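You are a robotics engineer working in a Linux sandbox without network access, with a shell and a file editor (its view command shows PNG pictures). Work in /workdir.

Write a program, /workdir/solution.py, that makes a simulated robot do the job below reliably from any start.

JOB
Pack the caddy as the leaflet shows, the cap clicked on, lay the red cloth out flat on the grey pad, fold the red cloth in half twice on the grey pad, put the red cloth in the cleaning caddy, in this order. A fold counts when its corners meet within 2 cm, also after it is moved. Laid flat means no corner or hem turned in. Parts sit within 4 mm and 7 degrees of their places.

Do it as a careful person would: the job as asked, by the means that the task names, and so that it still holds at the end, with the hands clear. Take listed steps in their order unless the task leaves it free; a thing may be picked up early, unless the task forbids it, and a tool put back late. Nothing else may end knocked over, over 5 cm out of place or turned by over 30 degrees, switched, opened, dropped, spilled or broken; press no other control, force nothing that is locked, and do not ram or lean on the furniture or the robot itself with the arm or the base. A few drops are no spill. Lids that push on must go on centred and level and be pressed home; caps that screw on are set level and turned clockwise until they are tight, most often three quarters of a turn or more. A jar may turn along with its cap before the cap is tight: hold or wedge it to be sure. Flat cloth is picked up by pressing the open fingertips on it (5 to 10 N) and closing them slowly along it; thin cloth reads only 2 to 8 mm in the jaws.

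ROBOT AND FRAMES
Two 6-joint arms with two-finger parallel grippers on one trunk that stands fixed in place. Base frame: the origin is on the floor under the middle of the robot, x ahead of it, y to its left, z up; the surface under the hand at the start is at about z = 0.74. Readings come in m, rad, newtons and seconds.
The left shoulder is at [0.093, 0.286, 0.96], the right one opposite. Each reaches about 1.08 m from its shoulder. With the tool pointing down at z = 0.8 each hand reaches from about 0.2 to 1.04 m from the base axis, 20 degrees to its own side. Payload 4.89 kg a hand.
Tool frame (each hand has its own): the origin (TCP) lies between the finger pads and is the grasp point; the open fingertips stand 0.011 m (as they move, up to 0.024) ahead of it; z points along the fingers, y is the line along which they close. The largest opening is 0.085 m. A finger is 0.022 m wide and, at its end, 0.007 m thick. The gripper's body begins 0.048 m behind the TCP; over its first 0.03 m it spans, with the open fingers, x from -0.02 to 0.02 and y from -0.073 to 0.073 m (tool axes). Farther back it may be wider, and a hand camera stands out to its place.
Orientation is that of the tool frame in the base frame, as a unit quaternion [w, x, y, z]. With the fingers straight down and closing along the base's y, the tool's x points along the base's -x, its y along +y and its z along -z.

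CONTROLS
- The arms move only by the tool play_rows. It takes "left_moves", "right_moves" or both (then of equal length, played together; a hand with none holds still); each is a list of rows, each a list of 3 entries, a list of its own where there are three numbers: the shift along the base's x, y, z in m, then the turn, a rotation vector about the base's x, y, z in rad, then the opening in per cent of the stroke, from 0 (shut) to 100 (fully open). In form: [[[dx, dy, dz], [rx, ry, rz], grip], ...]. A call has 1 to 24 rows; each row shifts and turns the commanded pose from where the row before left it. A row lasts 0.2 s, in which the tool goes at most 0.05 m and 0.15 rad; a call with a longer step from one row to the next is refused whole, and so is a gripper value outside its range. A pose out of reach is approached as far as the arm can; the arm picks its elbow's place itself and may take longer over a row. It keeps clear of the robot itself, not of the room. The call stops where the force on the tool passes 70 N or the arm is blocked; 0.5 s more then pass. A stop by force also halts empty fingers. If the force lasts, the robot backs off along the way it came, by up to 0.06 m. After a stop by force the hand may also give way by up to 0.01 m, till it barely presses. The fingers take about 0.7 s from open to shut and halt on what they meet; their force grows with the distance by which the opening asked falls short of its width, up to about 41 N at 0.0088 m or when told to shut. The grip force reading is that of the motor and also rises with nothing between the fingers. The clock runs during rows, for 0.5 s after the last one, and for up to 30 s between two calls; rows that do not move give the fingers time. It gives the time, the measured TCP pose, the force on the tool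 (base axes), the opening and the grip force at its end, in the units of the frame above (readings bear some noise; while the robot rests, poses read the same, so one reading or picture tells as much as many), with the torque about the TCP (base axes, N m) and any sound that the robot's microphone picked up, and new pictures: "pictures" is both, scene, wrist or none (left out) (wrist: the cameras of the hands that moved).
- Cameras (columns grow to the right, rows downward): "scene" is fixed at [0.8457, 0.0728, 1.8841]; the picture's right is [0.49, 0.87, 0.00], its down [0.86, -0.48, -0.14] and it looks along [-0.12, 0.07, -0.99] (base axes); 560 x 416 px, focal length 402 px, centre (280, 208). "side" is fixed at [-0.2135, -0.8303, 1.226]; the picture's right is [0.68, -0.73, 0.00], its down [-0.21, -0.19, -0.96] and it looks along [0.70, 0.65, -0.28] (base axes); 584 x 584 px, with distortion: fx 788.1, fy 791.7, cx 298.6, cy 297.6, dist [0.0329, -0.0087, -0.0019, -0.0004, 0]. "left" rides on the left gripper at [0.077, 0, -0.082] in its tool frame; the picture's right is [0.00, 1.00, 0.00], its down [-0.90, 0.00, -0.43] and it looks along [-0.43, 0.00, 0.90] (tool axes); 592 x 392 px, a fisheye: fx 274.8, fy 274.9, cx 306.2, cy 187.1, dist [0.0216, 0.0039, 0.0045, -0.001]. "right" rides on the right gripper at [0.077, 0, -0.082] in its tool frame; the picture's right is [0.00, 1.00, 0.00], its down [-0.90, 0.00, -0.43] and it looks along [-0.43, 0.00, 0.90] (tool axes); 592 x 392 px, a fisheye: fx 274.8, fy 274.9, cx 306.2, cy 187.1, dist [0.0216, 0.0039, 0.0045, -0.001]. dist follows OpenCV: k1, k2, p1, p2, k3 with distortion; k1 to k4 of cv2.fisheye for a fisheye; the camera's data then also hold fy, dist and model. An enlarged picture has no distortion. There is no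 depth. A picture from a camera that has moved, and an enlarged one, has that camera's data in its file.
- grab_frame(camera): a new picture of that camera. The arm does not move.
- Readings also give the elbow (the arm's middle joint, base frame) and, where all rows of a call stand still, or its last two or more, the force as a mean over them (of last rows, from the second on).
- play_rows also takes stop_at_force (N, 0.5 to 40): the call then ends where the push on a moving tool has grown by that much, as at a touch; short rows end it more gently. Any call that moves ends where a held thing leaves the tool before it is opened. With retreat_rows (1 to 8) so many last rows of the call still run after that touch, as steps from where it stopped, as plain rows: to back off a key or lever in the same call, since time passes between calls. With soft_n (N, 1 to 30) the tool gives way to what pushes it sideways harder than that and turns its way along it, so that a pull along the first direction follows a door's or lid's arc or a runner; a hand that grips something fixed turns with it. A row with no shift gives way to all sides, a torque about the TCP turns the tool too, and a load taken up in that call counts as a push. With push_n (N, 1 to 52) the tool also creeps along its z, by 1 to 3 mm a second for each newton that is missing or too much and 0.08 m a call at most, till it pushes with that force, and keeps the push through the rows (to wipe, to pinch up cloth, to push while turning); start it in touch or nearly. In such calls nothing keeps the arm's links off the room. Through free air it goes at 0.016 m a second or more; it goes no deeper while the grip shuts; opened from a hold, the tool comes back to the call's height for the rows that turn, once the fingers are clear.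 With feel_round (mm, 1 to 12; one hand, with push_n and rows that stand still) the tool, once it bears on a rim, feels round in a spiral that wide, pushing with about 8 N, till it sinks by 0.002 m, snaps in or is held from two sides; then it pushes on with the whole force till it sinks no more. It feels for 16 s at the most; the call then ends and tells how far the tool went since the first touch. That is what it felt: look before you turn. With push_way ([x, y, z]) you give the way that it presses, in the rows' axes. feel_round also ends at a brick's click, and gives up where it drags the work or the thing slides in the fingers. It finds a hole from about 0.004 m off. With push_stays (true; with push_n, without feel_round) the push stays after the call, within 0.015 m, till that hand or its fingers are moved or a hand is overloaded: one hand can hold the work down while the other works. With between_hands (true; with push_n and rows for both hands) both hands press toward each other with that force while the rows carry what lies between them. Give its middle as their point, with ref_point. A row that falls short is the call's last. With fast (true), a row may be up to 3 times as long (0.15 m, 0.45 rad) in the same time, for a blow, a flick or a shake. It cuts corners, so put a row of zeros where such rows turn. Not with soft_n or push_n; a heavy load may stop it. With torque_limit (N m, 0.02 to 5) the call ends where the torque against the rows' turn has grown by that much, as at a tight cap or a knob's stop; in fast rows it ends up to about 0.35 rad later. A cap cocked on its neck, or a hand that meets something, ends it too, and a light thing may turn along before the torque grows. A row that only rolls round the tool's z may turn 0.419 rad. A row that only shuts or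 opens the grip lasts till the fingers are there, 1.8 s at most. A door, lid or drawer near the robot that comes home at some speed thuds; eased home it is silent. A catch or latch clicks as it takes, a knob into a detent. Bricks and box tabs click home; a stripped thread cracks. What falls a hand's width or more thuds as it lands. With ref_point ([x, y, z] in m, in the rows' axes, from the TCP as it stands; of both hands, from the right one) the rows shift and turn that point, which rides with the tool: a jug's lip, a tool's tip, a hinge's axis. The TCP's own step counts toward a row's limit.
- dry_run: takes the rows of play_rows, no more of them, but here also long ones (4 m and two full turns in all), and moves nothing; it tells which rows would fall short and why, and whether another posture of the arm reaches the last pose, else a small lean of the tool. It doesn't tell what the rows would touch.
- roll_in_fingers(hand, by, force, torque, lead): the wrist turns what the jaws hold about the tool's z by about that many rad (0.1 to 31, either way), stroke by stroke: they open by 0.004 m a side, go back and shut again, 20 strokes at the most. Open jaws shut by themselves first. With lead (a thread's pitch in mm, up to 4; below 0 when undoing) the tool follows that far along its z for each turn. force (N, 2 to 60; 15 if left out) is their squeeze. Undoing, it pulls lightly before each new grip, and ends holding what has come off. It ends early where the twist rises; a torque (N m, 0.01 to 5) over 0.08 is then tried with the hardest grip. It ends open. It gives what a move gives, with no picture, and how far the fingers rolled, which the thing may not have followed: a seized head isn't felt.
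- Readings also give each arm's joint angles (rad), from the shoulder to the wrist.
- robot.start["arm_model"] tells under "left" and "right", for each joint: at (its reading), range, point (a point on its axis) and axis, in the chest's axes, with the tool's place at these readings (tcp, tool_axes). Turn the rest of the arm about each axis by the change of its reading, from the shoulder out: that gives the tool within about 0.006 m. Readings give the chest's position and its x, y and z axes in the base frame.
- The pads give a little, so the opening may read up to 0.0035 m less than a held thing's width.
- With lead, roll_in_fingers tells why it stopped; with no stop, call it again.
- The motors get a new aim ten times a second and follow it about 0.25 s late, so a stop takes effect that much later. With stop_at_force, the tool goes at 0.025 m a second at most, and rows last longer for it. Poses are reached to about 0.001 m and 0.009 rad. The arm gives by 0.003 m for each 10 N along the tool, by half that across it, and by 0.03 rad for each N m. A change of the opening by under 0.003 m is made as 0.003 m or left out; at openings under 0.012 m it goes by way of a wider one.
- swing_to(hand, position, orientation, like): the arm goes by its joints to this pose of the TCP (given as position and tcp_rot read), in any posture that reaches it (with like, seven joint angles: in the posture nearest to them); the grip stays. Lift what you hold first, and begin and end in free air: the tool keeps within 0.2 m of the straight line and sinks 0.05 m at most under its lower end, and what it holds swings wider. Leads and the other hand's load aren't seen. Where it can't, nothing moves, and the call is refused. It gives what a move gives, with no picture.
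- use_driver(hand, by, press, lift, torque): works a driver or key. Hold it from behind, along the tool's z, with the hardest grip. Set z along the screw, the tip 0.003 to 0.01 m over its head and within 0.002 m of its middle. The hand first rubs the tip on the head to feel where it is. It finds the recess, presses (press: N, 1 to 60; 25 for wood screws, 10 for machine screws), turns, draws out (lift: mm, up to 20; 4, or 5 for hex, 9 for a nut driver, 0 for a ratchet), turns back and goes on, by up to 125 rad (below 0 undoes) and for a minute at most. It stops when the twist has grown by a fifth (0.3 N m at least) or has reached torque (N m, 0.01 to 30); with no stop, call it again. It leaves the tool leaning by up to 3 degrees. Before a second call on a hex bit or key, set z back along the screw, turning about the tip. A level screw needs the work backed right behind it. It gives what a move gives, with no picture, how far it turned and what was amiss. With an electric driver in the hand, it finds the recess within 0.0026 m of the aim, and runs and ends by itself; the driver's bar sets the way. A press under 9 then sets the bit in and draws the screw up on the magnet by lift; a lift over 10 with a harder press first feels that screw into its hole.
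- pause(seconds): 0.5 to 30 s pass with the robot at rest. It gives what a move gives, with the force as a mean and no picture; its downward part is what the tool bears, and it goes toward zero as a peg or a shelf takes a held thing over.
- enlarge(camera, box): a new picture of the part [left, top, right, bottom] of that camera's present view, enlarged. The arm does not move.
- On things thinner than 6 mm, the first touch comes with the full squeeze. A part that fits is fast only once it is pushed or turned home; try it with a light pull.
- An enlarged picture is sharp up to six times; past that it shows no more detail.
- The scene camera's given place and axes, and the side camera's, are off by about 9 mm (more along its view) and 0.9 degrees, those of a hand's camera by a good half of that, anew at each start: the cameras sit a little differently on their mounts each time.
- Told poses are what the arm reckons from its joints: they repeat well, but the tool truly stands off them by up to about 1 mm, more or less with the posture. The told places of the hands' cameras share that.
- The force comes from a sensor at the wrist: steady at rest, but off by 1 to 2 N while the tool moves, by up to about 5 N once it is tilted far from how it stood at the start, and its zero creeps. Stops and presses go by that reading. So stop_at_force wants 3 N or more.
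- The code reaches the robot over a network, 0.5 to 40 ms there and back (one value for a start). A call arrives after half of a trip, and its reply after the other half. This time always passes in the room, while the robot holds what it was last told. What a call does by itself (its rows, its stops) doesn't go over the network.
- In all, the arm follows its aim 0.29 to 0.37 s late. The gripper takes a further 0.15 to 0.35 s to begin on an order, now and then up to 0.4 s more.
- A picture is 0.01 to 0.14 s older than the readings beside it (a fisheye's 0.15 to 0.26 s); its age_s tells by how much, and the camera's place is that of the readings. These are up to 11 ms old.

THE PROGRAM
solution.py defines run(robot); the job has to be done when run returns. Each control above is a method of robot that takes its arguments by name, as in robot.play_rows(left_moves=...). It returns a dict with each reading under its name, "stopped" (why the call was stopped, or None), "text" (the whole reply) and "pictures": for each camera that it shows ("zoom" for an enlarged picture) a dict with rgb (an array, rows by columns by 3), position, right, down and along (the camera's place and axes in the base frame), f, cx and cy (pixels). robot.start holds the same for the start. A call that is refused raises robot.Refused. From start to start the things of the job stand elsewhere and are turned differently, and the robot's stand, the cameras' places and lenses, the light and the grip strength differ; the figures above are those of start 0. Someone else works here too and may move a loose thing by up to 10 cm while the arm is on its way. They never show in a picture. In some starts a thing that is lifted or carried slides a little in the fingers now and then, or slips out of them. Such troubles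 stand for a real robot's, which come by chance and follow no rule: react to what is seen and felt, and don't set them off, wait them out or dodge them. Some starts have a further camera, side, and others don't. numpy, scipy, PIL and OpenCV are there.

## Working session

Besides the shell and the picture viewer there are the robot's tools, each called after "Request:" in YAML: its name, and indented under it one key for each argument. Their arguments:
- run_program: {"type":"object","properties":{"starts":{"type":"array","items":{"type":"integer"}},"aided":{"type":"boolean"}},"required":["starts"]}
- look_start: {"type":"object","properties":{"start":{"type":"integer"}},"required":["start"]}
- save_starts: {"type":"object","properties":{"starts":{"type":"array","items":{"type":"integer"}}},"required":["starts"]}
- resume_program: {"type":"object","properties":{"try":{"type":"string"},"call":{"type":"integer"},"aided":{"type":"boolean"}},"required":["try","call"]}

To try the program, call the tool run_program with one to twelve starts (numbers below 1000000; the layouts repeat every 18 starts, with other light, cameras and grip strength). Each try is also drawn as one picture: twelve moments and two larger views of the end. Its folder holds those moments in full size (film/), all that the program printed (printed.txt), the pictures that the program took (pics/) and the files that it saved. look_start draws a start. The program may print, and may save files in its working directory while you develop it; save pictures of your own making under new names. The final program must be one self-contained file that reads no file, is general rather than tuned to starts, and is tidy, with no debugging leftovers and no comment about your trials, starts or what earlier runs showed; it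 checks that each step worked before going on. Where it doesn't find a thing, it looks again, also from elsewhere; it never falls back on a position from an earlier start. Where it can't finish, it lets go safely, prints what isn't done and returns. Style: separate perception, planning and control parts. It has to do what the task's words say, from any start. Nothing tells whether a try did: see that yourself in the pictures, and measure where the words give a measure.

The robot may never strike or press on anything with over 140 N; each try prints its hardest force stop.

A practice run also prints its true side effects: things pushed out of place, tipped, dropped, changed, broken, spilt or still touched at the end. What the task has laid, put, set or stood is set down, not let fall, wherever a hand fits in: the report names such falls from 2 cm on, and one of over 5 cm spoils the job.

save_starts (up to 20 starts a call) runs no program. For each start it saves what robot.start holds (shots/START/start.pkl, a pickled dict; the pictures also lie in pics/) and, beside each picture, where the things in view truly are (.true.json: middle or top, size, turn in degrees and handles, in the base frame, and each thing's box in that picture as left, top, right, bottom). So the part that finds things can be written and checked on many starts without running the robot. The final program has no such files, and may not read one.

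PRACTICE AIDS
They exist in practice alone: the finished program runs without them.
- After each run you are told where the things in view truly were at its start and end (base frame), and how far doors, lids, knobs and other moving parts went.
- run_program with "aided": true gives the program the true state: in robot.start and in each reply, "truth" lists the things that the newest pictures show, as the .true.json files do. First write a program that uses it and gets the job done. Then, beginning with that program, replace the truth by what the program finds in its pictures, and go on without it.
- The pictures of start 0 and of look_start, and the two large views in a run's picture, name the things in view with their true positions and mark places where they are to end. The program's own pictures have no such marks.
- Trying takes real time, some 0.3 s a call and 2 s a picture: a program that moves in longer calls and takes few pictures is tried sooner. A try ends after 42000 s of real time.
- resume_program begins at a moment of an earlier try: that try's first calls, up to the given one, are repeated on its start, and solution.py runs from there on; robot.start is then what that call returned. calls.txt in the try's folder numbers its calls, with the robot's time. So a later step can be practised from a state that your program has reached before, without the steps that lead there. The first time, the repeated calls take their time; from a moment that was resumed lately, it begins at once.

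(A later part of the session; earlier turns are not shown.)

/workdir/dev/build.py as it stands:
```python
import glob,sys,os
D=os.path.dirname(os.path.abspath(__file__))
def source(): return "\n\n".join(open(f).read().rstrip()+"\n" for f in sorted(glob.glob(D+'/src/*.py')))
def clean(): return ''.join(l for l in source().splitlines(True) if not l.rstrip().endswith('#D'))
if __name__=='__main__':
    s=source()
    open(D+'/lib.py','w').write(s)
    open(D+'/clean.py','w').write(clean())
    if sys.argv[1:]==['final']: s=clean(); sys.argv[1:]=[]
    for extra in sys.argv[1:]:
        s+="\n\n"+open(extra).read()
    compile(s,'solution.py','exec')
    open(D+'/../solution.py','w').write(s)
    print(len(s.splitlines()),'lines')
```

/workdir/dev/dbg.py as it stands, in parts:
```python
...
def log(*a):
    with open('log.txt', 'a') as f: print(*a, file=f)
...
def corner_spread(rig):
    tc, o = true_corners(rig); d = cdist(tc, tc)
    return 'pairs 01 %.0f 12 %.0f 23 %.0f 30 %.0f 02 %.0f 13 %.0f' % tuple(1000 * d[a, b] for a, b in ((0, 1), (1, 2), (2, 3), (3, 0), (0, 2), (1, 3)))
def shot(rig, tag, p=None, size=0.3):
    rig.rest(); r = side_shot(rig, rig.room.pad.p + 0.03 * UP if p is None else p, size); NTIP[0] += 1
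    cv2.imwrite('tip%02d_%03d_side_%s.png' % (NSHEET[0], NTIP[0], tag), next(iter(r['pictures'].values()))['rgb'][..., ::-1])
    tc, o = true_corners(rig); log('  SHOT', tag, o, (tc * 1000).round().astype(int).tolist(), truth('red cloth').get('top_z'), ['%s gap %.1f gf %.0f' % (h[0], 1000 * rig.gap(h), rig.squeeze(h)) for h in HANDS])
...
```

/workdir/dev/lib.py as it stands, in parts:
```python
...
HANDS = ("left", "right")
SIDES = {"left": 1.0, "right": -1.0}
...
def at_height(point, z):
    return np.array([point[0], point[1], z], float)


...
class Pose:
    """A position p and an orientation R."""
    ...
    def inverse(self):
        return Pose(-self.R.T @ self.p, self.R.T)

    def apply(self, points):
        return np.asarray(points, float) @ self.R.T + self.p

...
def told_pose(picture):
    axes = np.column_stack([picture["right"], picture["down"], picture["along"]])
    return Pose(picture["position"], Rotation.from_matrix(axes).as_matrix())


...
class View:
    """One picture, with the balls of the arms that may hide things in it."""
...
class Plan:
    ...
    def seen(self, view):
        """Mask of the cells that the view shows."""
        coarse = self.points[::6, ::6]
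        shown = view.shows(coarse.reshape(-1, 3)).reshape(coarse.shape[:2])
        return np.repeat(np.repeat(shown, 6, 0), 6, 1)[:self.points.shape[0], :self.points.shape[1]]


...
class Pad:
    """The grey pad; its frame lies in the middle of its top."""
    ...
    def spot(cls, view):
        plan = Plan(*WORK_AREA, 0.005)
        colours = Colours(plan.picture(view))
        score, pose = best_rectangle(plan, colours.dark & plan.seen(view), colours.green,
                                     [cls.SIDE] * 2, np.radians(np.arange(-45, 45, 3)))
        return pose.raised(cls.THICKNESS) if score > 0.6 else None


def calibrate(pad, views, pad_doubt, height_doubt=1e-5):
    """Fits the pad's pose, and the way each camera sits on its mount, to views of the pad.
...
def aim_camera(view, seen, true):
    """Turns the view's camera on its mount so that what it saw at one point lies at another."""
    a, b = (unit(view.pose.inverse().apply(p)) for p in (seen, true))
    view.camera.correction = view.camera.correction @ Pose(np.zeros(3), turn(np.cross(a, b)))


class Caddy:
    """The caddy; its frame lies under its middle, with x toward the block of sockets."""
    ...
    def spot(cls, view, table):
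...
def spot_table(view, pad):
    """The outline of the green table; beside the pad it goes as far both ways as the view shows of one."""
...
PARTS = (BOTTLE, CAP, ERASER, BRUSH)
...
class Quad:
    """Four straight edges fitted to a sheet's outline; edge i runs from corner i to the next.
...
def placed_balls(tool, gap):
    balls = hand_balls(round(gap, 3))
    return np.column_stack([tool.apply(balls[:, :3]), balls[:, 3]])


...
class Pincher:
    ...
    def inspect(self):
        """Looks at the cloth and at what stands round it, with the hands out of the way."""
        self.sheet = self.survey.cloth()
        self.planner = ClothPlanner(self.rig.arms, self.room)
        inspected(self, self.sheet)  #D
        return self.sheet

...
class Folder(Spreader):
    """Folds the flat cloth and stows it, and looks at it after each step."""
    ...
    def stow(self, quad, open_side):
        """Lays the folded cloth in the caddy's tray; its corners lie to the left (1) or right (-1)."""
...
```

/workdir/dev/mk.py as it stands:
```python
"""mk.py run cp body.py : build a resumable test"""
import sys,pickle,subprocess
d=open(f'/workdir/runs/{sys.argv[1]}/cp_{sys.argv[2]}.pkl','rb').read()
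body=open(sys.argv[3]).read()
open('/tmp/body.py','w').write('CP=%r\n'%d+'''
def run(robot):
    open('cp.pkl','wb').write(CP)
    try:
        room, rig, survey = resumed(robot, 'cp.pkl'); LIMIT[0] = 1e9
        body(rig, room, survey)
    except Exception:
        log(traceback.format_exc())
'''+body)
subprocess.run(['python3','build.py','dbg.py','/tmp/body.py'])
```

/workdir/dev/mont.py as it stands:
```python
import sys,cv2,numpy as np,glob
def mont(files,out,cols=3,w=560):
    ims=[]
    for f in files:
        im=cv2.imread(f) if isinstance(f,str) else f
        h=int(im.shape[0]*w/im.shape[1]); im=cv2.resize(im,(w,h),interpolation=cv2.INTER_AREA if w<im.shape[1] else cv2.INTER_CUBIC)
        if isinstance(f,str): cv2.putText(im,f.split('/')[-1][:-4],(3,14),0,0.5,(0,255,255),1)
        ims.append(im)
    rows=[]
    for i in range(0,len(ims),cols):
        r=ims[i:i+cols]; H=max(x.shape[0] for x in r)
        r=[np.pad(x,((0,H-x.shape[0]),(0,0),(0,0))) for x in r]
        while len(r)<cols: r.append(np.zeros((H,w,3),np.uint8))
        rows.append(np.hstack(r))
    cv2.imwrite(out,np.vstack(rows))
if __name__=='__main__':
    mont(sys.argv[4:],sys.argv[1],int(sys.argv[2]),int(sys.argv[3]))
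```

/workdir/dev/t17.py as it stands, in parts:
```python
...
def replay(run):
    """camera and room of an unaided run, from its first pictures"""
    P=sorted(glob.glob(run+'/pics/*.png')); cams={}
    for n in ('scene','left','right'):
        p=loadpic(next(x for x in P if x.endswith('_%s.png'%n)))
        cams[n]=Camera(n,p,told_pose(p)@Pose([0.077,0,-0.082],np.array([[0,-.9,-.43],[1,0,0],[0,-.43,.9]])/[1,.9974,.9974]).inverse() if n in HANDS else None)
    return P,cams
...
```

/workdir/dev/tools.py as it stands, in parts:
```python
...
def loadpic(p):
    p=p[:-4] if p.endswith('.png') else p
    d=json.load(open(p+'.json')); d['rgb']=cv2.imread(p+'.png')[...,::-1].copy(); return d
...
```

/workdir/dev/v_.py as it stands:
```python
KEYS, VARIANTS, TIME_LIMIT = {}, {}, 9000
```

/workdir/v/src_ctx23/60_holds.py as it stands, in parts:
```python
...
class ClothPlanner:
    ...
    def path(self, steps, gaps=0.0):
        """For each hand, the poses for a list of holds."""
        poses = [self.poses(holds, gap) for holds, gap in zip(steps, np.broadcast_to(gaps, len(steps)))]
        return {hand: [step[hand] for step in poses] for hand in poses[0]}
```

View /workdir/v/a.png

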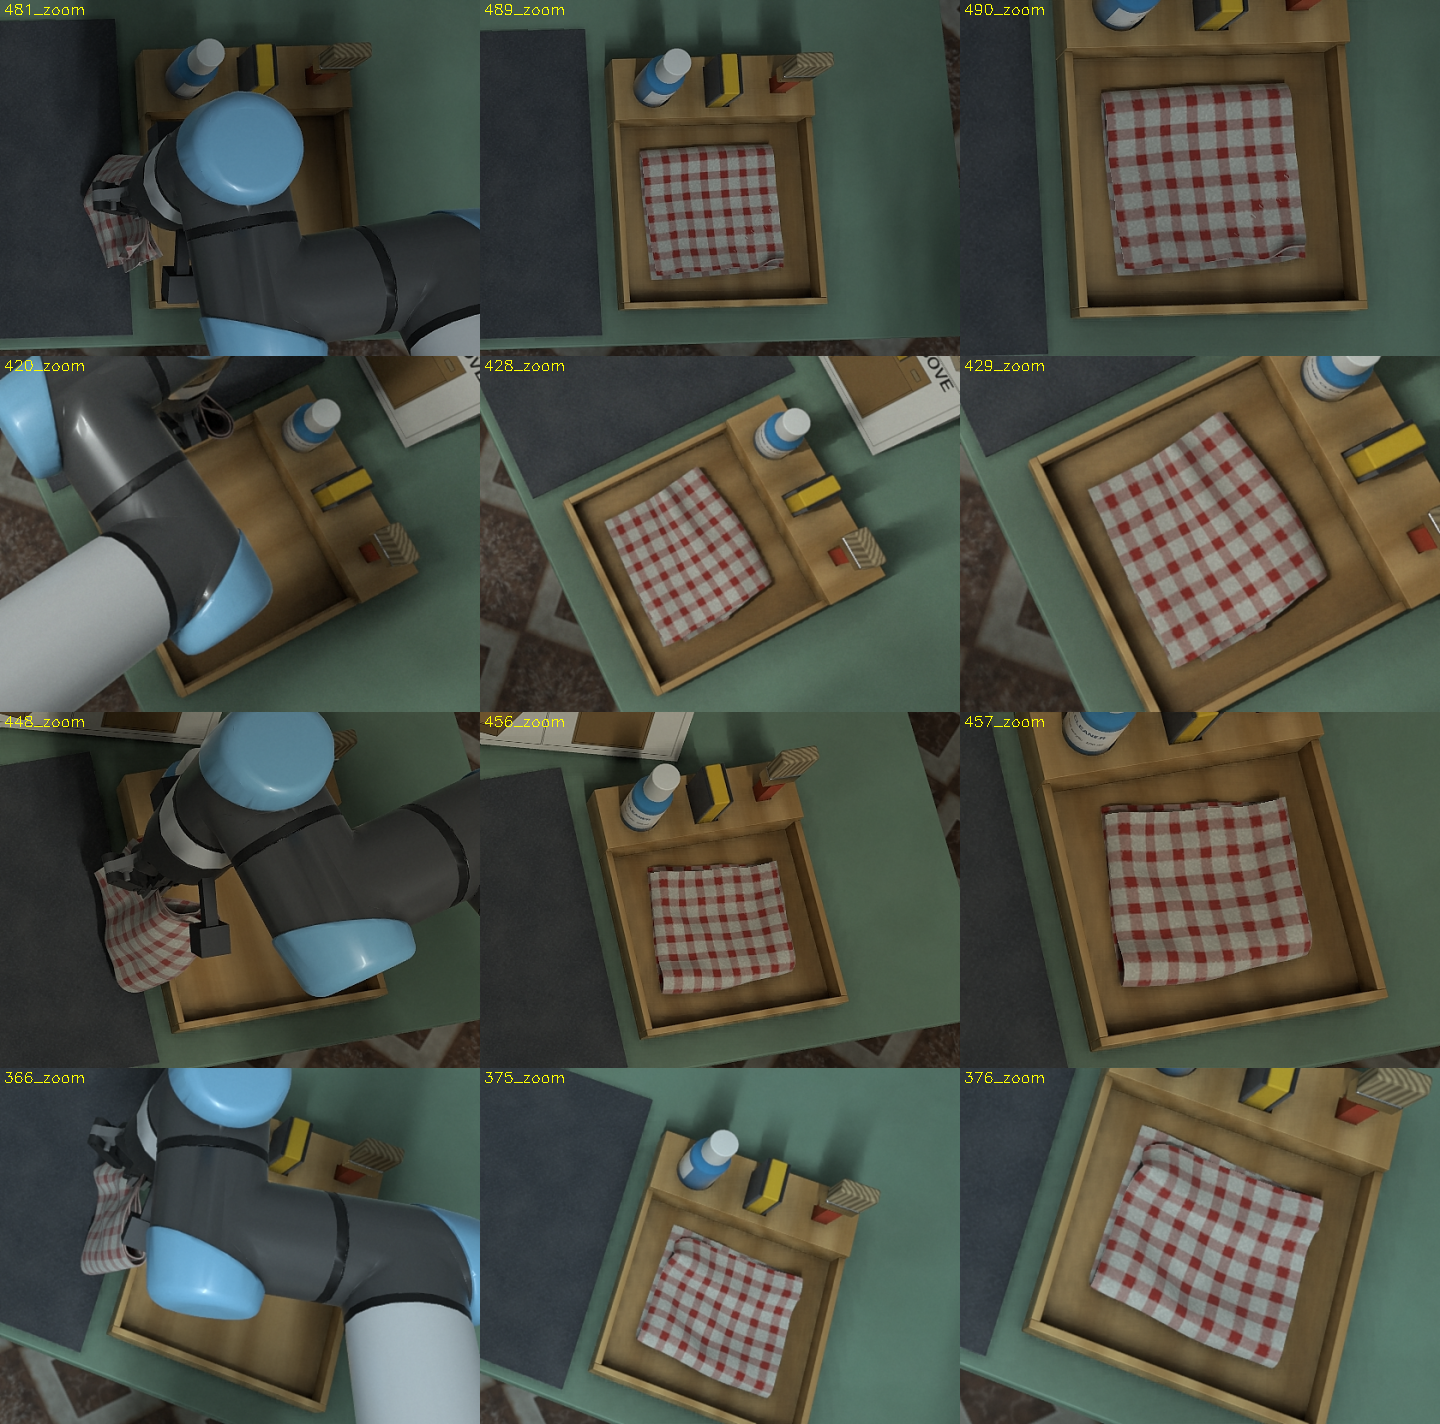

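```bash
cd /workdir/dev; cat > t24.py <<'EOF'
import glob,re,sys,numpy as np
from scipy.spatial.distance import pdist
for f in sorted(sum((glob.glob('/workdir/runs/%s_*/log.txt'%r) for r in sys.argv[1:]),[])):
    L=open(f).read().split('\n'); k=[i for i,l in enumerate(L) if l.startswith('STOWED')]
    if not k: continue
    j=max(i for i,l in enumerate(L[:k[-1]]) if l.startswith('FOLD 2')); out=[]
    j0=max(i for i,l in enumerate(L[:j]) if 'SHOT over' in l)
    for l in L[j0:k[-1]]:
        m=re.search(r'(\[\[.*?\]\])',l)
        if m and ('SHOT' in l or l.startswith('SHEET')):
            c=np.array(eval(m.group(1)),float); tag=l.split()[1][:5] if 'SHOT' in l else 's'
            if len(c)==4: out.append('%s %2.0f/%2.0f'%(tag,pdist(c[:,:2]).max(),pdist(c).max()))
    print(f[14:26],' '.join(out),'z',(c[:,2]-747).astype(int).tolist())
EOF
python3 t24.py 047 048 049 050; F=$(ls ../runs/056_start121/pics/*_zoom.png | sort -V | tail -14); python3 mont.py ../v/a.png 4 420 $F
```

```text
047_start39/ over 17/28 s 11/12 s 11/12 shove  8/11 s  8/11 clamp  9/10 ferry 16/18 down 16/16 s 16/16 stowe 16/16 z [4, 0, 4, 4]
047_start41/ over 13/25 s  6/ 7 s  6/ 7 shove  6/ 8 s  6/ 8 shove  6/ 8 s  6/ 8 clamp  6/11 ferry 18/21 down 13/13 s 12/13 stowe 12/13 z [1, 3, 5, 6]
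047_start42/ over 10/25 s  8/ 9 s  8/ 9 shove  9/13 s  9/13 clamp 20/20 ferry 16/20 down 16/17 s 18/18 stowe 18/18 z [0, 3, 0, 2]
047_start43/ over 21/30 s 29/30 s 29/30 shove 30/30 s 30/30 clamp 32/33 ferry 29/29 down 31/32 s 33/34 stowe 33/34 z [12, 8, 7, 0]
047_start48/ over 22/29 s 11/19 s 11/19 shove 11/14 s 11/15 clamp 11/16 ferry 22/22 down 12/17 s 18/20 stowe 18/20 z [6, 22, 17, 18]
047_start53/ over 16/27 s  6/ 7 s  6/ 7 shove  5/10 s  5/10 clamp  6/13 ferry 28/29 down 15/19 s 11/12 stowe 11/12 z [2, 2, 0, 7]
048_start54/ over 12/26 s  8/11 s  8/11 shove  6/16 s  6/16 clamp  6/ 8 ferry 10/11 down  6/ 6 s  7/12 stowe  7/12 z [6, 9, 10, 0]
048_start55/ over 19/31 s 16/17 s 16/17 shove 14/17 s 14/17 clamp 15/17 ferry 32/33 down 21/21 s 17/18 stowe 17/18 z [0, 4, 4, 0]
048_start56/ over 19/28 s 14/15 s 14/15 shove 10/17 s 10/17 clamp 12/13 ferry 13/18 down 17/18 s 19/20 stowe 19/20 z [10, 11, 6, 16]
048_start57/ over  7/20 s  4/ 6 s  4/ 6 shove  5/10 s  5/10 clamp  4/15 ferry 28/28 down 14/18 s  7/10 stowe  7/10 z [0, 1, 2, 7]
048_start58/ over 25/29 s 21/31 s 21/31 shove 15/37 s 15/37 clamp 22/33 ferry 33/38 down 34/35 s 29/36 stowe 29/36 z [0, 23, 18, 5]
048_start59/ over 15/26 s  9/17 s  9/17 shove  7/21 s  7/21 clamp  7/25 ferry 49/49 down 14/16 s  9/16 stowe  9/16 z [3, 5, 6, 17]
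048_start61/ over 13/28 s  7/ 8 s  7/ 8 shove  8/11 s  8/11 clamp  8/14 ferry 12/12 down 17/21 s 11/13 stowe 11/13 z [3, 6, 0, 2]
048_start62/ over 28/31 s 24/31 s 24/31 shove 18/38 s 18/38 clamp 25/36 ferry 33/36 down 43/43 s 27/35 stowe 27/35 z [5, 4, 0, 22]
048_start64/ over 12/27 s  9/10 s  9/10 shove 10/16 s 10/16 clamp 15/16 ferry 17/17 down 17/17 s 19/19 stowe 19/19 z [4, 2, 0, 3]
048_start66/ over 19/25 s 16/17 s 16/17 shove 15/19 s 15/19 clamp 15/19 ferry 39/40 down 18/20 s 16/16 stowe 16/16 z [4, 6, 1, 9]
048_start68/ over 10/20 s  6/ 9 s  6/ 9 shove  6/16 s  6/15 clamp  8/18 ferry 18/18 down 12/17 s  9/11 stowe  9/11 z [4, 4, 7, 13]
049_start73/ over 14/27 s 13/13 s 13/13 shove 13/13 s 13/13 clamp 12/14 ferry 25/25 down 14/17 s 10/10 stowe 10/10 z [0, 6, 6, 0]
049_start74/ over 10/27 s  7/15 s  7/15 shove 16/21 s 16/22 clamp 11/22 ferry 40/40 down 18/26 s  8/20 stowe  8/20 z [16, 2, 0, 19]
049_start76/ over  9/28 s  7/16 s  7/16 shove 11/21 s 11/21 clamp  9/23 ferry 28/29 down 15/26 s  4/11 stowe  4/11 z [6, 4, 0, 11]
049_start78/ over 10/26 s  7/ 8 s  7/ 8 shove 15/19 s 15/20 clamp 11/18 ferry 34/35 down 18/26 s  8/11 stowe  8/11 z [1, 3, 8, 0]
049_start80/ over 12/24 s  9/17 s  9/17 shove 10/20 s 10/20 clamp 10/24 ferry 36/36 down 15/21 s  8/20 stowe  8/20 z [4, 0, 18, 5]
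049_start81/ over  5/26 s  6/10 s  6/10 shove  9/16 s  9/16 clamp  9/17 ferry 26/27 down 12/20 s 10/10 stowe 10/10 z [5, 3, 0, 3]
049_start82/ over 15/28 s 11/14 s 11/14 shove 12/18 s 12/18 clamp 11/25 ferry 34/34 down 27/32 s 13/18 stowe 13/18 z [4, 12, 0, 2]
049_start83/ over 14/27 s 12/12 s 12/12 shove 15/16 s 15/16 clamp 11/13 ferry 24/24 down 14/15 s 10/10 stowe 10/10 z [5, 5, 2, 0]
049_start85/ over 10/25 s  6/ 7 s  6/ 7 shove  7/ 8 s  7/ 8 clamp  6/ 9 ferry 11/11 down 13/14 s  9/10 stowe  9/10 z [1, 3, 4, 0]
049_start88/ over 12/23 s  8/ 9 s  8/ 9 shove  7/ 9 s  7/ 9 clamp  8/ 9 ferry 15/15 down 11/13 s  9/10 stowe  9/10 z [3, 3, 8, 5]
050_start101 over 13/26 s 10/10 s 10/10 shove  9/11 s  9/11 clamp 10/17 ferry 30/30 down 12/19 s  7/ 7 stowe  7/ 7 z [7, 0, 4, 4]
050_start104 over 12/28 s 11/12 s 11/12 shove 15/17 s 15/17 clamp 10/17 ferry 14/16 down 13/19 s 11/15 stowe 11/15 z [9, 10, 0, 11]
050_start105 over 12/28 s  9/19 s  9/19 shove 12/22 s 13/22 clamp 17/23 ferry 28/31 down 19/20 s 15/17 stowe 15/17 z [0, 15, 15, 11]
050_start107 over 10/23 s  7/ 8 s  7/ 8 shove  6/ 9 s  6/ 9 clamp  8/12 ferry 26/26 down  7/10 s  5/ 8 stowe  5/ 8 z [2, 8, 0, 2]
050_start90/ over 15/28 s 13/15 s 13/15 shove 18/22 s 18/22 clamp 11/15 ferry 21/25 down 12/26 s 17/18 stowe 17/18 z [0, 7, 5, 1]
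050_start91/ over  9/27 s 10/10 s 10/10 shove 16/18 s 16/18 clamp 10/19 ferry 17/18 down 13/20 s 10/11 stowe 10/11 z [0, 7, 5, 2]
050_start95/ over  6/24 s  9/11 s  9/11 shove 13/18 s 12/17 clamp  9/13 ferry 15/16 down  7/10 s  9/10 stowe  9/10 z [0, 9, 8, 4]
050_start97/ over 11/28 s  7/ 9 s  7/ 9 shove  9/10 s  9/10 clamp  9/14 ferry 12/12 down 12/15 s 12/13 stowe 12/13 z [4, 3, 1, 6]
050_start98/ over 10/28 s  2/12 s  2/12 shove  7/18 s  7/19 clamp 23/24 ferry 21/27 down 25/29 s 28/29 stowe 28/29 z [0, 1, 8, 15]
```

View /workdir/v/a.png

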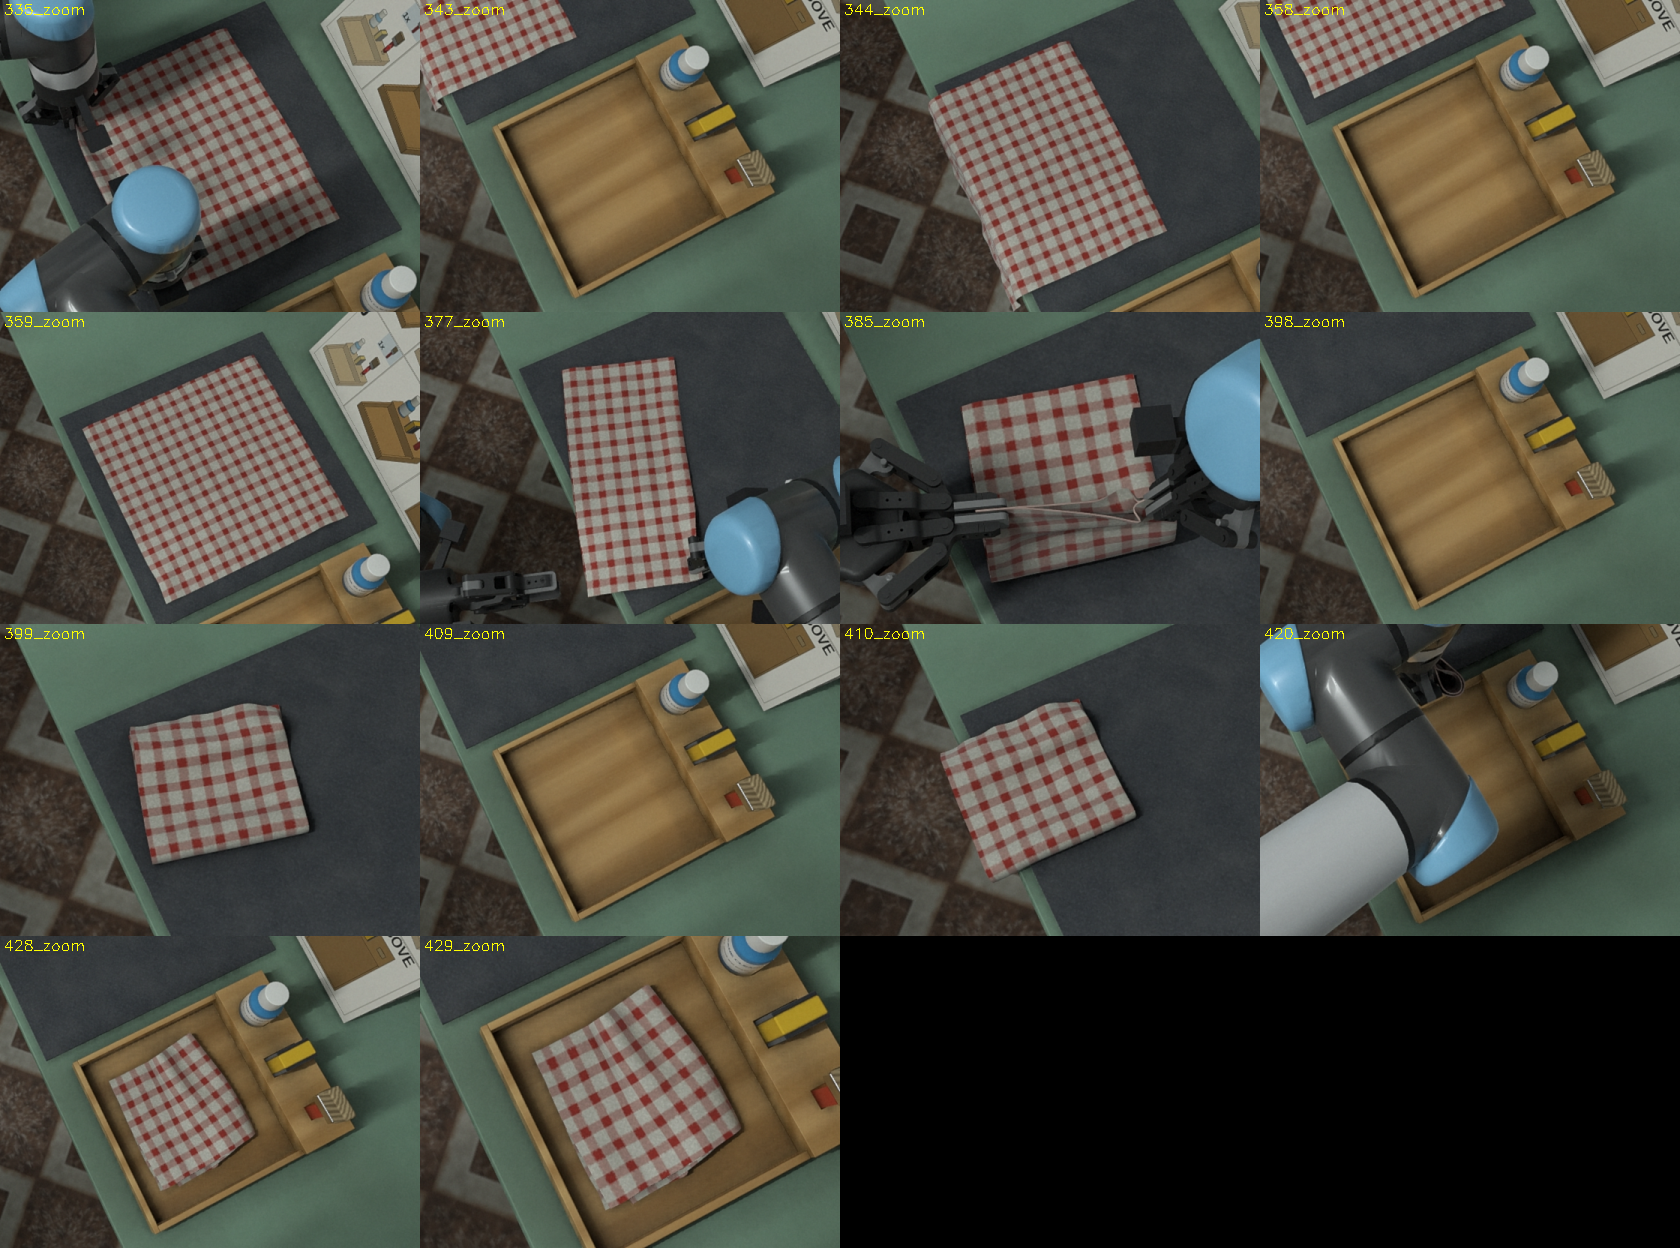

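```bash
cd /workdir/dev; cat > mkcp.py <<'EOF'
"""mkcp.py run px py : checkpoint for an unaided run, from its first pictures"""
from tools import *
from t17 import replay
import os
run='/workdir/runs/'+sys.argv[1]; P,cams=replay(run); P=sorted(P,key=lambda p:int(os.path.basename(p).split('_')[0]))
def hv(p):
    c=cams['left' if 'left' in p else 'right']; q=loadpic(p); tool=told_pose(q)@c.mount.inverse(); own=placed_balls(tool,0.085)
    return View(c,q,own[tool.inverse().apply(own[:,:3])[:,2]>-0.06]+[0,0,0,0.002])
P=[p for p in P if not os.path.basename(p).startswith('000')]
z=next(i for i,p in enumerate(P) if 'zoom' in p); scene=View(cams['scene'],loadpic(P[0])); seen=Pad.spot(scene)
views=[hv(p) for p in P[1:z]]; pad,sh=calibrate(next(filter(None,map(Pad.spot,views))),views,0.05,0.01)
pad=calibrate(Pose(at_height(pad.p,0.7436),pad.R),views,0.005)[0]; aim_camera(scene,seen.p,pad.p); calibrate(pad,[View(cams['scene'],loadpic(P[z]))],1e-5)
caddy=Caddy.spot(View(cams['scene'],loadpic([p for p in P if 'scene' in p][-1])),pad.p[2]-0.004)
print(pad.p,np.round(sh,2),caddy.p)
pickle.dump(dict(cams={n:(c.correction.p,c.correction.R,c.gains) for n,c in cams.items()},pad=(pad.p,pad.R),outline=spot_table(scene,pad),brink=0.1903,caddy=(caddy.p,caddy.R),packed=[p.name for p in PARTS],t=0),open(run+'/cp_off.pkl','wb'))
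EOF
python3 build.py dbg.py v_.py; for s in 120 121 122 123 124 125 126 127 128 129 130 131; do python3 mkcp.py 056_start$s; done; for s in 108 109 112 113 114 115 116 117 118 119; do python3 mkcp.py 051_start$s; done; tail -36 ../runs/056_start121/calls.txt | tr '\n' ';'; sed -n '/def shoving/,$p' src/60_holds.py; grep -n -E "^(JUT|OFF_MIDDLE|CLAMP|SHOVE|LEAD|PINCH)" src/60_holds.py
```

```text
3477 lines
[ 0.7794 -0.0338  0.7436] [0.97 0.96 0.98 0.98 0.91 0.94 0.95 0.96 0.97 0.94] [ 0.7681 -0.3465  0.7396]
[ 0.7794 -0.0352  0.7436] [0.91 0.89 0.94 0.94 0.85 0.68 0.89 0.94 0.94 0.91] [ 0.7677 -0.3454  0.74  ]
[0.7807 0.0652 0.7436] [0.93 0.94 0.94 0.95 0.89 0.86 0.91 0.95 0.94 0.93] [ 0.7704 -0.2463  0.7391]
[ 0.7809 -0.1349  0.7436] [0.93 0.95 0.94 0.88 0.91 0.88 0.9  0.92 0.85] [ 0.7742 -0.445   0.7397]
[ 0.7815 -0.034   0.7436] [0.95 0.92 0.92 0.93 0.9  0.93 0.88 0.96 0.93 0.94] [ 0.7916 -0.3495  0.7396]
[ 0.8287 -0.0361  0.7436] [0.73 0.93 0.8  0.87 0.74 0.86 0.88 0.81 0.88] [ 0.8657 -0.3522  0.7396]
[0.7807 0.016  0.7436] [0.94 0.94 0.95 0.95 0.95 0.98 0.95 0.98 0.94 0.94] [ 0.8211 -0.3241  0.7396]
[ 0.7806 -0.1362  0.7436] [0.92 0.94 0.92 0.94 0.87 0.91 0.8  0.9  0.9  0.88] [ 0.7702 -0.4463  0.7403]
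[ 0.7794 -0.0358  0.7436] [0.66 0.68 0.89 0.9  0.76 0.92 0.95 0.98 0.93 0.96] [ 0.7687 -0.3498  0.7398]
[ 0.7796 -0.0354  0.7436] [0.91 0.92 0.91 0.93 0.93 0.94 0.94 0.95 0.93 0.94] [ 0.7717 -0.3478  0.7391]
[0.7803 0.0145 0.7436] [0.86 0.42 0.94 0.83 0.66 0.95 0.8  0.98 0.94 0.92] [ 0.773  -0.2971  0.7394]
[ 0.8304 -0.0847  0.7436] [0.95 0.95 0.94 0.95 0.95 0.95 0.94 0.94] [ 0.8198 -0.3952  0.7399]
[0.7806 0.0163 0.7436] [0.95 0.46 0.86 0.86 0.94 0.98 0.9  0.97 0.91 0.93] [ 0.7722 -0.294   0.7401]
[ 0.7795 -0.1345  0.7436] [0.94 0.84 0.96 0.91 0.87 0.95 0.85 0.92 0.92 0.91] [ 0.8085 -0.4656  0.7396]
[0.7804 0.0156 0.7436] [0.9  0.91 0.94 0.96 0.93 0.88 0.95 0.97 0.91 0.94] [ 0.7684 -0.2975  0.7392]
[ 0.8309 -0.0844  0.7436] [0.91 0.95 0.87 0.89 0.91 0.93 0.91 0.91] [ 0.875  -0.4249  0.7396]
[ 0.8287 -0.0862  0.7436] [0.99 1.   0.99 0.97 0.98 0.97 0.98 0.99 0.98] [ 0.8174 -0.3987  0.7392]
[0.7807 0.0148 0.7436] [0.96 0.89 0.95 0.96 0.9  0.92 0.86 0.94 0.95 0.91] [ 0.8055 -0.3147  0.7396]
[ 0.7794 -0.035   0.7436] [0.91 0.89 0.93 0.9  0.92 0.95 0.95 0.95 0.94 0.94] [ 0.7719 -0.3464  0.7392]
[ 0.7793 -0.0357  0.7436] [0.97 0.98 0.99 0.96 0.95 0.95 0.93 0.97 0.98 0.95] [ 0.7689 -0.3461  0.7394]
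[0.7794 0.0152 0.7436] [0.9  0.89 0.91 0.91 0.94 0.9  0.9  0.89 0.89 0.91] [ 0.8053 -0.3248  0.7395]
[0.78   0.0649 0.7436] [0.98 0.89 0.99 0.97 0.99 0.98 0.93 1.   0.96 0.91] [ 0.8206 -0.2596  0.7397]
352 684.2 s play_rows;353 688.9 s play_rows;354 689.9 s pause;355 689.9 s grab_frame;356 690.3 s enlarge;357 690.4 s enlarge;358 695.0 s play_rows;359 697.1 s play_rows;360 698.9 s play_rows;361 702.8 s play_rows;362 703.7 s play_rows;363 704.5 s play_rows;364 708.5 s play_rows;365 709.5 s pause;366 709.5 s grab_frame;367 709.9 s enlarge;368 710.0 s enlarge;369 715.6 s play_rows;370 717.6 s play_rows;371 720.3 s play_rows;372 723.8 s play_rows;373 725.3 s play_rows;374 726.1 s play_rows;375 731.6 s play_rows;376 733.1 s play_rows;377 734.1 s pause;378 734.1 s enlarge;379 738.7 s play_rows;380 740.3 s play_rows;381 742.2 s play_rows;382 743.1 s play_rows;383 745.8 s play_rows;384 746.8 s pause;385 746.8 s grab_frame;386 747.2 s enlarge;387 747.3 s enlarge;    def shoving(self, quad, grip, way, jut):
        """A hand, and the holds by which its open fingers shove the folded cloth from behind.

        The cloth turns in line with the way, and the grip point of its hems comes to jut out this far.
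        """
        pad, out = self.room.pad, quad.outs[0]
        swing, mean = turn(UP * (bearing(way) - bearing(out))), unit(out + way)
        middle = quad.midpoint(0) - CLOTH_SIDE / 4 * out
        back = at_height(quad.midpoint(0) + 0.011 * out, pad.p[2])
        run = (self.inside(middle + swing @ (grip - middle)) + jut) / (mean @ pad.R[:, 0])
        goal = middle + swing @ (back - middle) - run * mean
        for hand, lean in itertools.product(HANDS, (0.0, 0.15, 0.3)):
            start, end = ({hand: Hold(point, bearing(facing), lean * np.cross(facing, UP))}
                          for point, facing in ((back + 0.01 * out, out), (goal, way)))
            if self.arms[hand].reaches(start[hand].pose(SHOVE_GAP)) and self.allows(start, SHOVE_GAP):
                return hand, [start] + course(start, end, 14)
        raise Trouble("the hands have no room to shove the folded cloth")

    def stowing(self, hold, aside):
        """The Carry that lays the folded cloth, clamped this far left of its near hem's middle, in the tray."""
        caddy = self.room.caddy
        way = -caddy.R[:, 1]
        end = caddy.apply(Caddy.TRAY_MIDDLE) + 0.052 * way + 0.8 * aside * np.cross(way, UP) + 0.006 * UP
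        swing = wrap(bearing(-way) - bearing(hold.pose().R[:, 2]))
        return Carry(0.0, {"right": hold}, {"right": Hold(end, hold.yaw + swing, 0.55 * np.cross(UP, way))}, way)

    @staticmethod
    def ferrying(carry):
        """The holds by which the folded cloth is peeled off the pad and goes over to the caddy."""
        up = {h: hold.shifted(0.145 * UP + 0.09 * hold.pose().R[:, 2]).tilted(-0.9 * hold.tilt)
              for h, hold in carry.start.items()}
        return course(carry.start, up, 14, 0.8) + course(up, carry.hanging(carry.end, 0.2, 0.14), 14)

    @staticmethod
    def bedding(carry, holds):
        """The holds by which the hanging folded cloth is drawn over the caddy's wall into the tray."""
        low = carry.hanging(carry.end, 0.165, 0.1)
        inside = carry.leaning(carry.hanging(carry.end, 0.07, 0.045), 0.55)
        return course(holds, low, 4) + course(low, inside, 8) + course(inside, carry.end, 7)

    def poses(self, holds, gap=0.0):
        """Poses for these holds, leaning as little more as reach and room demand."""
        for apart in np.arange(0.0, 0.7, 0.06):
            poses = {}
            for (hand, hold), way in zip(holds.items(), inward(holds).values()):
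                arm = self.arms[hand]
                outward = np.cross(heading(arm.outward(hold.p)), UP)
                leaning = (hold.tilted(apart * np.cross(UP, -way) + lean * outward).pose(gap)
                           for lean in np.arange(0.0, 1.2, 0.03))
                poses[hand] = next((pose for pose in leaning if arm.reaches(pose, 0.005)), None)
                if poses[hand] is None:
                    raise Trouble("the %s hand does not reach where the cloth has to go" % hand)
            balls = [self.arms[h].balls(pose, gap) for h, pose in poses.items()]
            if min(map(self.boxes.gap, balls)) < 0.002:
                break
            if len(balls) == 1 or ball_gap(*balls) > 0.008:
                return poses
        raise Trouble("the hands have no room to carry the cloth")

    def path(self, steps, gaps=0.0):
        """For each hand, the poses for a list of holds."""
        poses = [self.poses(holds, gap) for holds, gap in zip(steps, np.broadcast_to(gaps, len(steps)))]
        return {hand: [step[hand] for step in poses] for hand in poses[0]}
5:PINCH_GAP, PINCH_HOVER = 0.042, 0.04
6:CLAMP_GAP, CLAMP_RUN, COMB, SHOVE_GAP = 0.05, 0.05, 0.055, 0.07
12:LEAD = np.array([0.006, 0.002])
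14:JUT, OFF_MIDDLE = 0.024, 0.022
```

```bash
cd /workdir/dev; sed -n '1,/def shoving/p' src/60_holds.py | sed -n '1,110p;/def clamping/,$p'; sed -n '/^class Quad/,$p' src/40_cloth.py
```

```text
# ======================================================================================
# Planning: pinches of the cloth, and the ways along which it is carried
# ======================================================================================

PINCH_GAP, PINCH_HOVER = 0.042, 0.04
CLAMP_GAP, CLAMP_RUN, COMB, SHOVE_GAP = 0.05, 0.05, 0.055, 0.07
# The doubled cloth: how far its hems lie behind the fingers, its skew, and how far a corner juts out.
FLAP, SKEW, OVERHANG = 0.132, 0.31, 0.028
# The second fold: how high the spine and the corners rise, and how steeply the corners come down.
SPINE_RISE, CORNER_RISE, CORNER_PITCH = 0.098, 0.117, 0.7
# How far the upper corners are laid past the lower hems and short of their end, as they shift on being stowed.
LEAD = np.array([0.006, 0.002])
# The folded cloth: how far it is shoved over the table's edge, and how far off its middle it is clamped.
JUT, OFF_MIDDLE = 0.024, 0.022


class Hold:
    """Where a hand's shut fingertips are, the hand's yaw, and its tilt as a rotation vector.

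    draw is how far the hand goes along its closing line while the jaws shut on the cloth.
    """

    def __init__(self, point, yaw, tilt=(0.0, 0.0, 0.0), draw=0.0):
        self.p, self.yaw, self.tilt, self.draw = np.array(point, float), yaw, np.array(tilt, float), draw

    @classmethod
    def of(cls, pose):
        axis = np.cross(-UP, pose.R[:, 2])
        tilt = unit(axis) * math.atan2(np.linalg.norm(axis), -pose.R[2, 2])
        hold = cls(pose.p, bearing(-(turn(-tilt) @ pose.R)[:, 0]), tilt)
        return hold.shifted(pose.p - hold.pose().p)

    @property
    def line(self):
        return heading(self.yaw + math.pi / 2)

    def at(self, point):
        return Hold(point, self.yaw, self.tilt, self.draw)

    def shifted(self, shift):
        return self.at(self.p + shift)

    def tilted(self, tilt):
        return Hold(self.p, self.yaw, self.tilt + tilt, self.draw)

    def opened(self):
        return self.shifted(-self.draw * self.line)

    def toward(self, other, part):
        return Hold(self.p + part * (other.p - self.p), self.yaw + part * (other.yaw - self.yaw),
                    self.tilt + part * (other.tilt - self.tilt), other.draw)

    def pose(self, gap=0.0):
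        """The tool's pose, with the lowest edge of its fingertips at the hold's height."""
        R = turn(self.tilt) @ tool_axes(self.yaw)
        dip = 0.009 * abs(R[2, 0]) + (gap / 2 + 0.003) * abs(R[2, 1])
        return Pose(self.p - finger_reach(gap) * R[:, 2] + dip * UP, R)


def shifted(holds, shift):
    return {hand: hold.shifted(shift) for hand, hold in holds.items()}


def middle_of(holds):
    return np.mean([hold.p for hold in holds.values()], axis=0)


def inward(holds):
    """For each hand the level direction toward the other; none for a hand that works alone."""
    return {hand: unit(at_height(middle_of(holds) - hold.p, 0.0)) for hand, hold in holds.items()}


def spanned(holds, span):
    """Two holds, this far apart about their middle."""
    return {h: holds[h].at(middle_of(holds) - span / 2 * way) for h, way in inward(holds).items()}


def course(start, end, count, rise=1.0):
    """Holds from start to end, two hands as if joined by a rod; a rise over 1 changes height late."""
    first, last = middle_of(start), middle_of(end)

    def hold(hand, t):
        a, b = (start[hand].p - first)[:2], (end[hand].p - last)[:2]
        arm = (1 - t) * np.linalg.norm(a) + t * np.linalg.norm(b)
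        point = first + t * (last - first) + arm * heading(bearing(a) + t * wrap(bearing(b) - bearing(a)))
        return start[hand].toward(end[hand], t).at(at_height(point, start[hand].toward(end[hand], t ** rise).p[2]))

    return [{hand: hold(hand, t) for hand in start} for t in np.arange(1, count + 1) / count]


class Pinch:
    """Where the open fingers are set, the heading along which they close, and what that costs.

    sides tells which way the hand may face: to the left (1) or right (-1) of that heading.
    """

    def __init__(self, point, line, cost=0.0, sides=(1, -1)):
        self.p, self.line, self.cost, self.sides = point, line, cost, sides


class Grab:
    """One or two places by which to lift the cloth, each with the pinches that would do there.

    The cloth lies toward body from them; unseen is how much of the held hem may lie beyond them unseen.
    A pinch leaves a pleat, which falls open if it is let go over the table's edge: that is to drape.
    """

    def __init__(self, places, body, hem=None, drape=False):
        self.places, self.body, self.hem, self.drape = places, body, hem, drape
        self.unseen = max(CLOTH_SIDE - hem.length, 0.0) if hem else 0.0
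    def clamping(self, hand, point, way, side):
        """The hold that takes a jutting hem by its faces, on the line through a point and along the way.

        It is as level as the arm allows, and its fingertips all but meet the table's flank;
        its camera is on the right (side 1) or left (-1).
        """
        ahead, arm = self.room.pad.R[:, 0], self.arms[hand]
        clear = 0.002 + 0.011 * abs(np.cross(ahead, way)[2])
        point = at_height(point - (self.inside(point) + clear) / (way @ ahead) * way, self.room.pad.p[2] - 0.003)
        for dip in np.arange(0.0, 0.51, 0.05):
            hold = Hold(point, bearing(way) + side * math.pi / 2, (math.pi / 2 - dip) * np.cross(way, UP))
            if all(arm.reaches(hold.shifted(-back * way - 0.006 * UP).pose(), 0.006) for back in (0.0, CLAMP_RUN)):
                return hold
        raise Trouble("the %s hand does not reach the cloth's hem" % hand)

    def combing(self, hand, point, way, side):
        """The stages of clamping a drooping corner: the lower finger rises beside it and runs along the table."""
        hold, ahead = self.clamping(hand, point, way, side), self.room.pad.R[:, 0]
        square = self.clamping(hand, hold.p, ahead, side)
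        aside = square.shifted(side * COMB * np.cross(ahead, UP))
        return [(0, aside.shifted(-0.031 * UP), CLAMP_GAP), (7, aside.shifted(-0.01 * UP), 0.024),
                (12, square.shifted(-0.006 * UP), 0.024), (4, hold.shifted(-0.007 * UP), 0.014), (1, hold, 0.0)]

    def scooping(self, hand, point, way, side):
        """The stages of clamping a drooping hem: the lower finger draws back as it rises, and straightens it."""
        hold = self.clamping(hand, point, way, side)
        return [(rows, hold.shifted(-back * way - down * UP), gap) for rows, back, down, gap in (
            (0, 0.0045, 0.031, CLAMP_GAP), (7, 0.009, 0.012, 0.024), (4, 0.001, 0.008, 0.024),
            (3, 0.0, 0.007, 0.014), (1, 0.0, 0.0, 0.0))]

    @staticmethod
    def staged(stages):
        """The poses and openings that lead through these stages."""
        steps = [stages[0][1:]]
        for (_, first, wide), (rows, last, narrow) in zip(stages, stages[1:]):
            steps += [(first.toward(last, t), wide + t * (narrow - wide)) for t in np.arange(1, rows + 1) / rows]
        return [hold.pose(gap) for hold, gap in steps], [gap for _, gap in steps]

    def turning_over(self, holds, keeper, middle, way):
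        """The holds by which one end of the doubled cloth goes over the line through middle along way.

        It rises slack, so as not to drag the other end, and comes down less so.
        """
        steps, across = [], np.cross(UP, way)
        for part in np.arange(1, 29) / 28:
            side = math.cos(math.pi * part) * 0.4 + (1 - 2 * part) * 0.6
            height = 1 - side ** 1.1 if side > 0 else (1 - (-side) ** 1.4) ** 0.75
            steps.append({})
            for hand, hold in holds.items():
                rise, roll, pitch = (SPINE_RISE, 1, 0.0) if hand == keeper else (CORNER_RISE, -1, CORNER_PITCH)
                arm, landing = (hold.p - middle) @ across, self.room.pad.p[2] + 0.01 - hold.p[2]
                steps[-1][hand] = Hold(hold.p + arm * (side - 1) * across + (rise * height + part * landing) * UP,
                                       hold.yaw + SIDES[keeper] * roll * part * math.pi,
                                       hold.tilt + pitch * max(2 * part - 1, 0.0) * across)
        return steps

    @staticmethod
    def steered(steps, motion):
        """The steps, bent more and more till they end where this motion takes their last holds."""
        shifts = {hand: motion.apply(hold.p) - hold.p for hand, hold in steps[-1].items()}
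        return [{hand: hold.shifted(min(1.5 * (i + 1) / len(steps), 1.0) * shifts[hand])
                 for hand, hold in holds.items()} for i, holds in enumerate(steps)]

    def wringing(self, quad, corner):
        """The holds by which one hand draws the flat cloth away from under the other's shut fingertips.

        Those stay just over the cloth, so that a corner that is turned in passes under them and unrolls.
        """
        tip, lack = at_height(quad.corners[corner], self.room.pad.p[2]), quad.tucked[corner] + 0.003
        out = unit(quad.outs[corner] + quad.outs[corner - 1])
        still, grip = tip - (0.026 + 1.2 * lack) * out + 0.0035 * UP, tip - 0.35 * out
        order = 1 if out @ self.room.pad.R[:, 1] > 0 else -1
        for hands, yaw in itertools.product((HANDS[::order], HANDS[::-order]), (0.0, 0.6, -0.6, 1.5)):
            start = {hands[0]: Hold(still, wrap(bearing(out) + math.pi / 2, math.pi)),
                     hands[1]: Hold(grip, SIDES[hands[1]] * yaw)}
            end = {**start, hands[1]: start[hands[1]].shifted(-(0.02 + 1.4 * lack) * out)}
            steps = [start] + [{h: start[h].toward(end[h], t) for h in hands} for t in np.arange(1, 13) / 12]
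            if all(map(self.allows, steps + [shifted(start, PINCH_HOVER * UP), shifted(end, PINCH_HOVER * UP)])):
                return hands, steps
        raise Trouble("the hands have no room to smooth the cloth")

    def shoving(self, quad, grip, way, jut):
class Quad:
    """Four straight edges fitted to a sheet's outline; edge i runs from corner i to the next.

    Edge 0 faces away from the robot. blunt tells how far each corner lies from the cloth;
    tucked allows for a corner that curls up, and so seems farther from the camera than it is.
    """

    def __init__(self, sheet):
        self.sheet, line, shown = sheet, sheet.outline, sheet.in_view(sheet.outline)
        middle, _, angle = cv2.minAreaRect((1000 * line[:, :2]).astype(np.float32))
        middle, edges = at_height(np.array(middle) / 1000, sheet.plan.z), []
        for quarter in range(4):
            out = heading(wrap(math.radians(angle), math.pi / 2) + quarter * math.pi / 2)
            depth, across = (line - middle) @ out, np.abs((line - middle) @ np.cross(UP, out))
            near = (depth > 0.6 * depth.max()) & (across < 0.85 * across.max())
            edges.append(straight_edge(line[near & shown if (near & shown).sum() > 40 else near], middle, out))
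        self.outs, offsets = map(np.array, zip(*edges))
        self.corners = np.array([meeting(edges[i - 1], edges[i], middle[2]) for i in range(4)])
        self.middle = self.corners.mean(0)
        self.lengths = np.linalg.norm(np.roll(self.corners, -1, 0) - self.corners, axis=1)
        self.blunt = cdist(self.corners, line).min(1) * sheet.in_view(self.corners)
        slants = [unit(c - self.middle) @ (c - sheet.eye) / (sheet.eye - c)[2] for c in self.corners]
        self.tucked = np.maximum(self.blunt + 0.01 * np.array(slants), 0.0)
        self.rim, self.strays = line[shown], np.abs((offsets - line[shown] @ self.outs.T).min(1))
        self.ragged = self.strays.max(initial=0.0)  #D

    def midpoint(self, edge):
        return (self.corners[edge] + self.corners[(edge + 1) % 4]) / 2

    def flaw(self, folds, leeway=0.0):
        """Why this is not the whole cloth, lying neatly with so many folds; None if it is.

        The first fold lies at edge 0; while it is the only one, a hand holds it and it may be uneven.
        """
        along, across, ragged = LIMITS[folds]
        if not all(least - leeway < side < most for side, (least, most) in zip(self.lengths, (along, across) * 2)):
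            return "its sides measure %s mm" % np.round(1000 * self.lengths).astype(int).tolist()
        if not folds and self.sheet.share < 0.989 - 4 * leeway:
            return "it is rucked"
        points, misses = np.vstack([self.rim, self.corners]), np.append(self.strays, self.blunt - 0.003)
        if misses[(points - self.middle) @ self.outs[0] < (0.035 if folds == 1 else 1.0)].max() > ragged + leeway:
            return "its outline is ragged"
        return None
```

```bash
cd /workdir/dev; for r in ../runs/056_* ../runs/051_start1{08,09,12,13,14,15,16,17,18,19}; do echo $(basename $r) $(tail -60 $r/calls.txt | awk '{c=substr($4,1,1); printf (c=="g")? "[%s]" : c, $1}' | sed 's/pp*/./g'); done; cat > b_st.py <<'EOF'
def body(rig, room, survey):
    room.caddy = room.pad @ Pose([-0.01, -0.31, -0.004])
    f = Folder(rig, room, survey)
    keeper = HANDS[int(room.pad.p[1] < -0.02)]
    quad = Quad(f.inspect()); log('FOLD 2', corner_spread(rig)); shot(rig, 'over')
    f.stow(quad, -SIDES[keeper])
EOF
python3 mk.py 056_start121 off b_st.py
```

```text
056_start120 .e.e.[414]ee.[426]ee.e.[445]ee
056_start121 .e.e.[355]ee.[366]ee.e.[385]ee
056_start122 .e.e.[380]ee.[393]ee.e.[412]ee
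056_start123 .e.e.[332]ee.[343]ee.e.[362]ee
056_start124 .e.e.[305]ee.[316]ee.e.[335]ee
056_start125 .e.e.[522]ee.[533]ee.e.[552]ee
056_start126 .e.e.[305]ee.[316]ee.e.[334]ee
056_start127 .e.e.[327]ee.[339]ee.e.[358]ee
056_start128 .e.e.[327]ee.[338]ee.e.[357]ee
056_start129 .e.e.[392]ee.[403]ee.e.[422]ee
056_start130 .e.e.[464]ee.[475]ee.e.[493]ee
056_start131 .e.e.[313]ee.[324]ee.e.[343]ee
051_start108 .e.e.[331]ee.[342]ee.e.[360]ee
051_start109 .e.e.[318]ee.[331]ee.e.[350]ee
051_start112 .e.e.[499]ee.[510]ee.e.[528]ee
051_start113 .e.e.[311]ee.[322]ee.e.[341]ee
051_start114 .e.e.[684]ee.[695]ee.e.[714]ee
051_start115 .e.e.[605]ee.[616]ee.e.[634]ee
051_start116 .e.e.[328]ee.[339]ee.e.[358]ee
051_start117 .e.e.[305]ee.[316]ee.e.[335]ee
051_start118 .e.e.[307]ee.[318]ee.e.[336]ee
051_start119 .e.e.[363]ee.[374]ee.e.[393]ee
3491 lines
```

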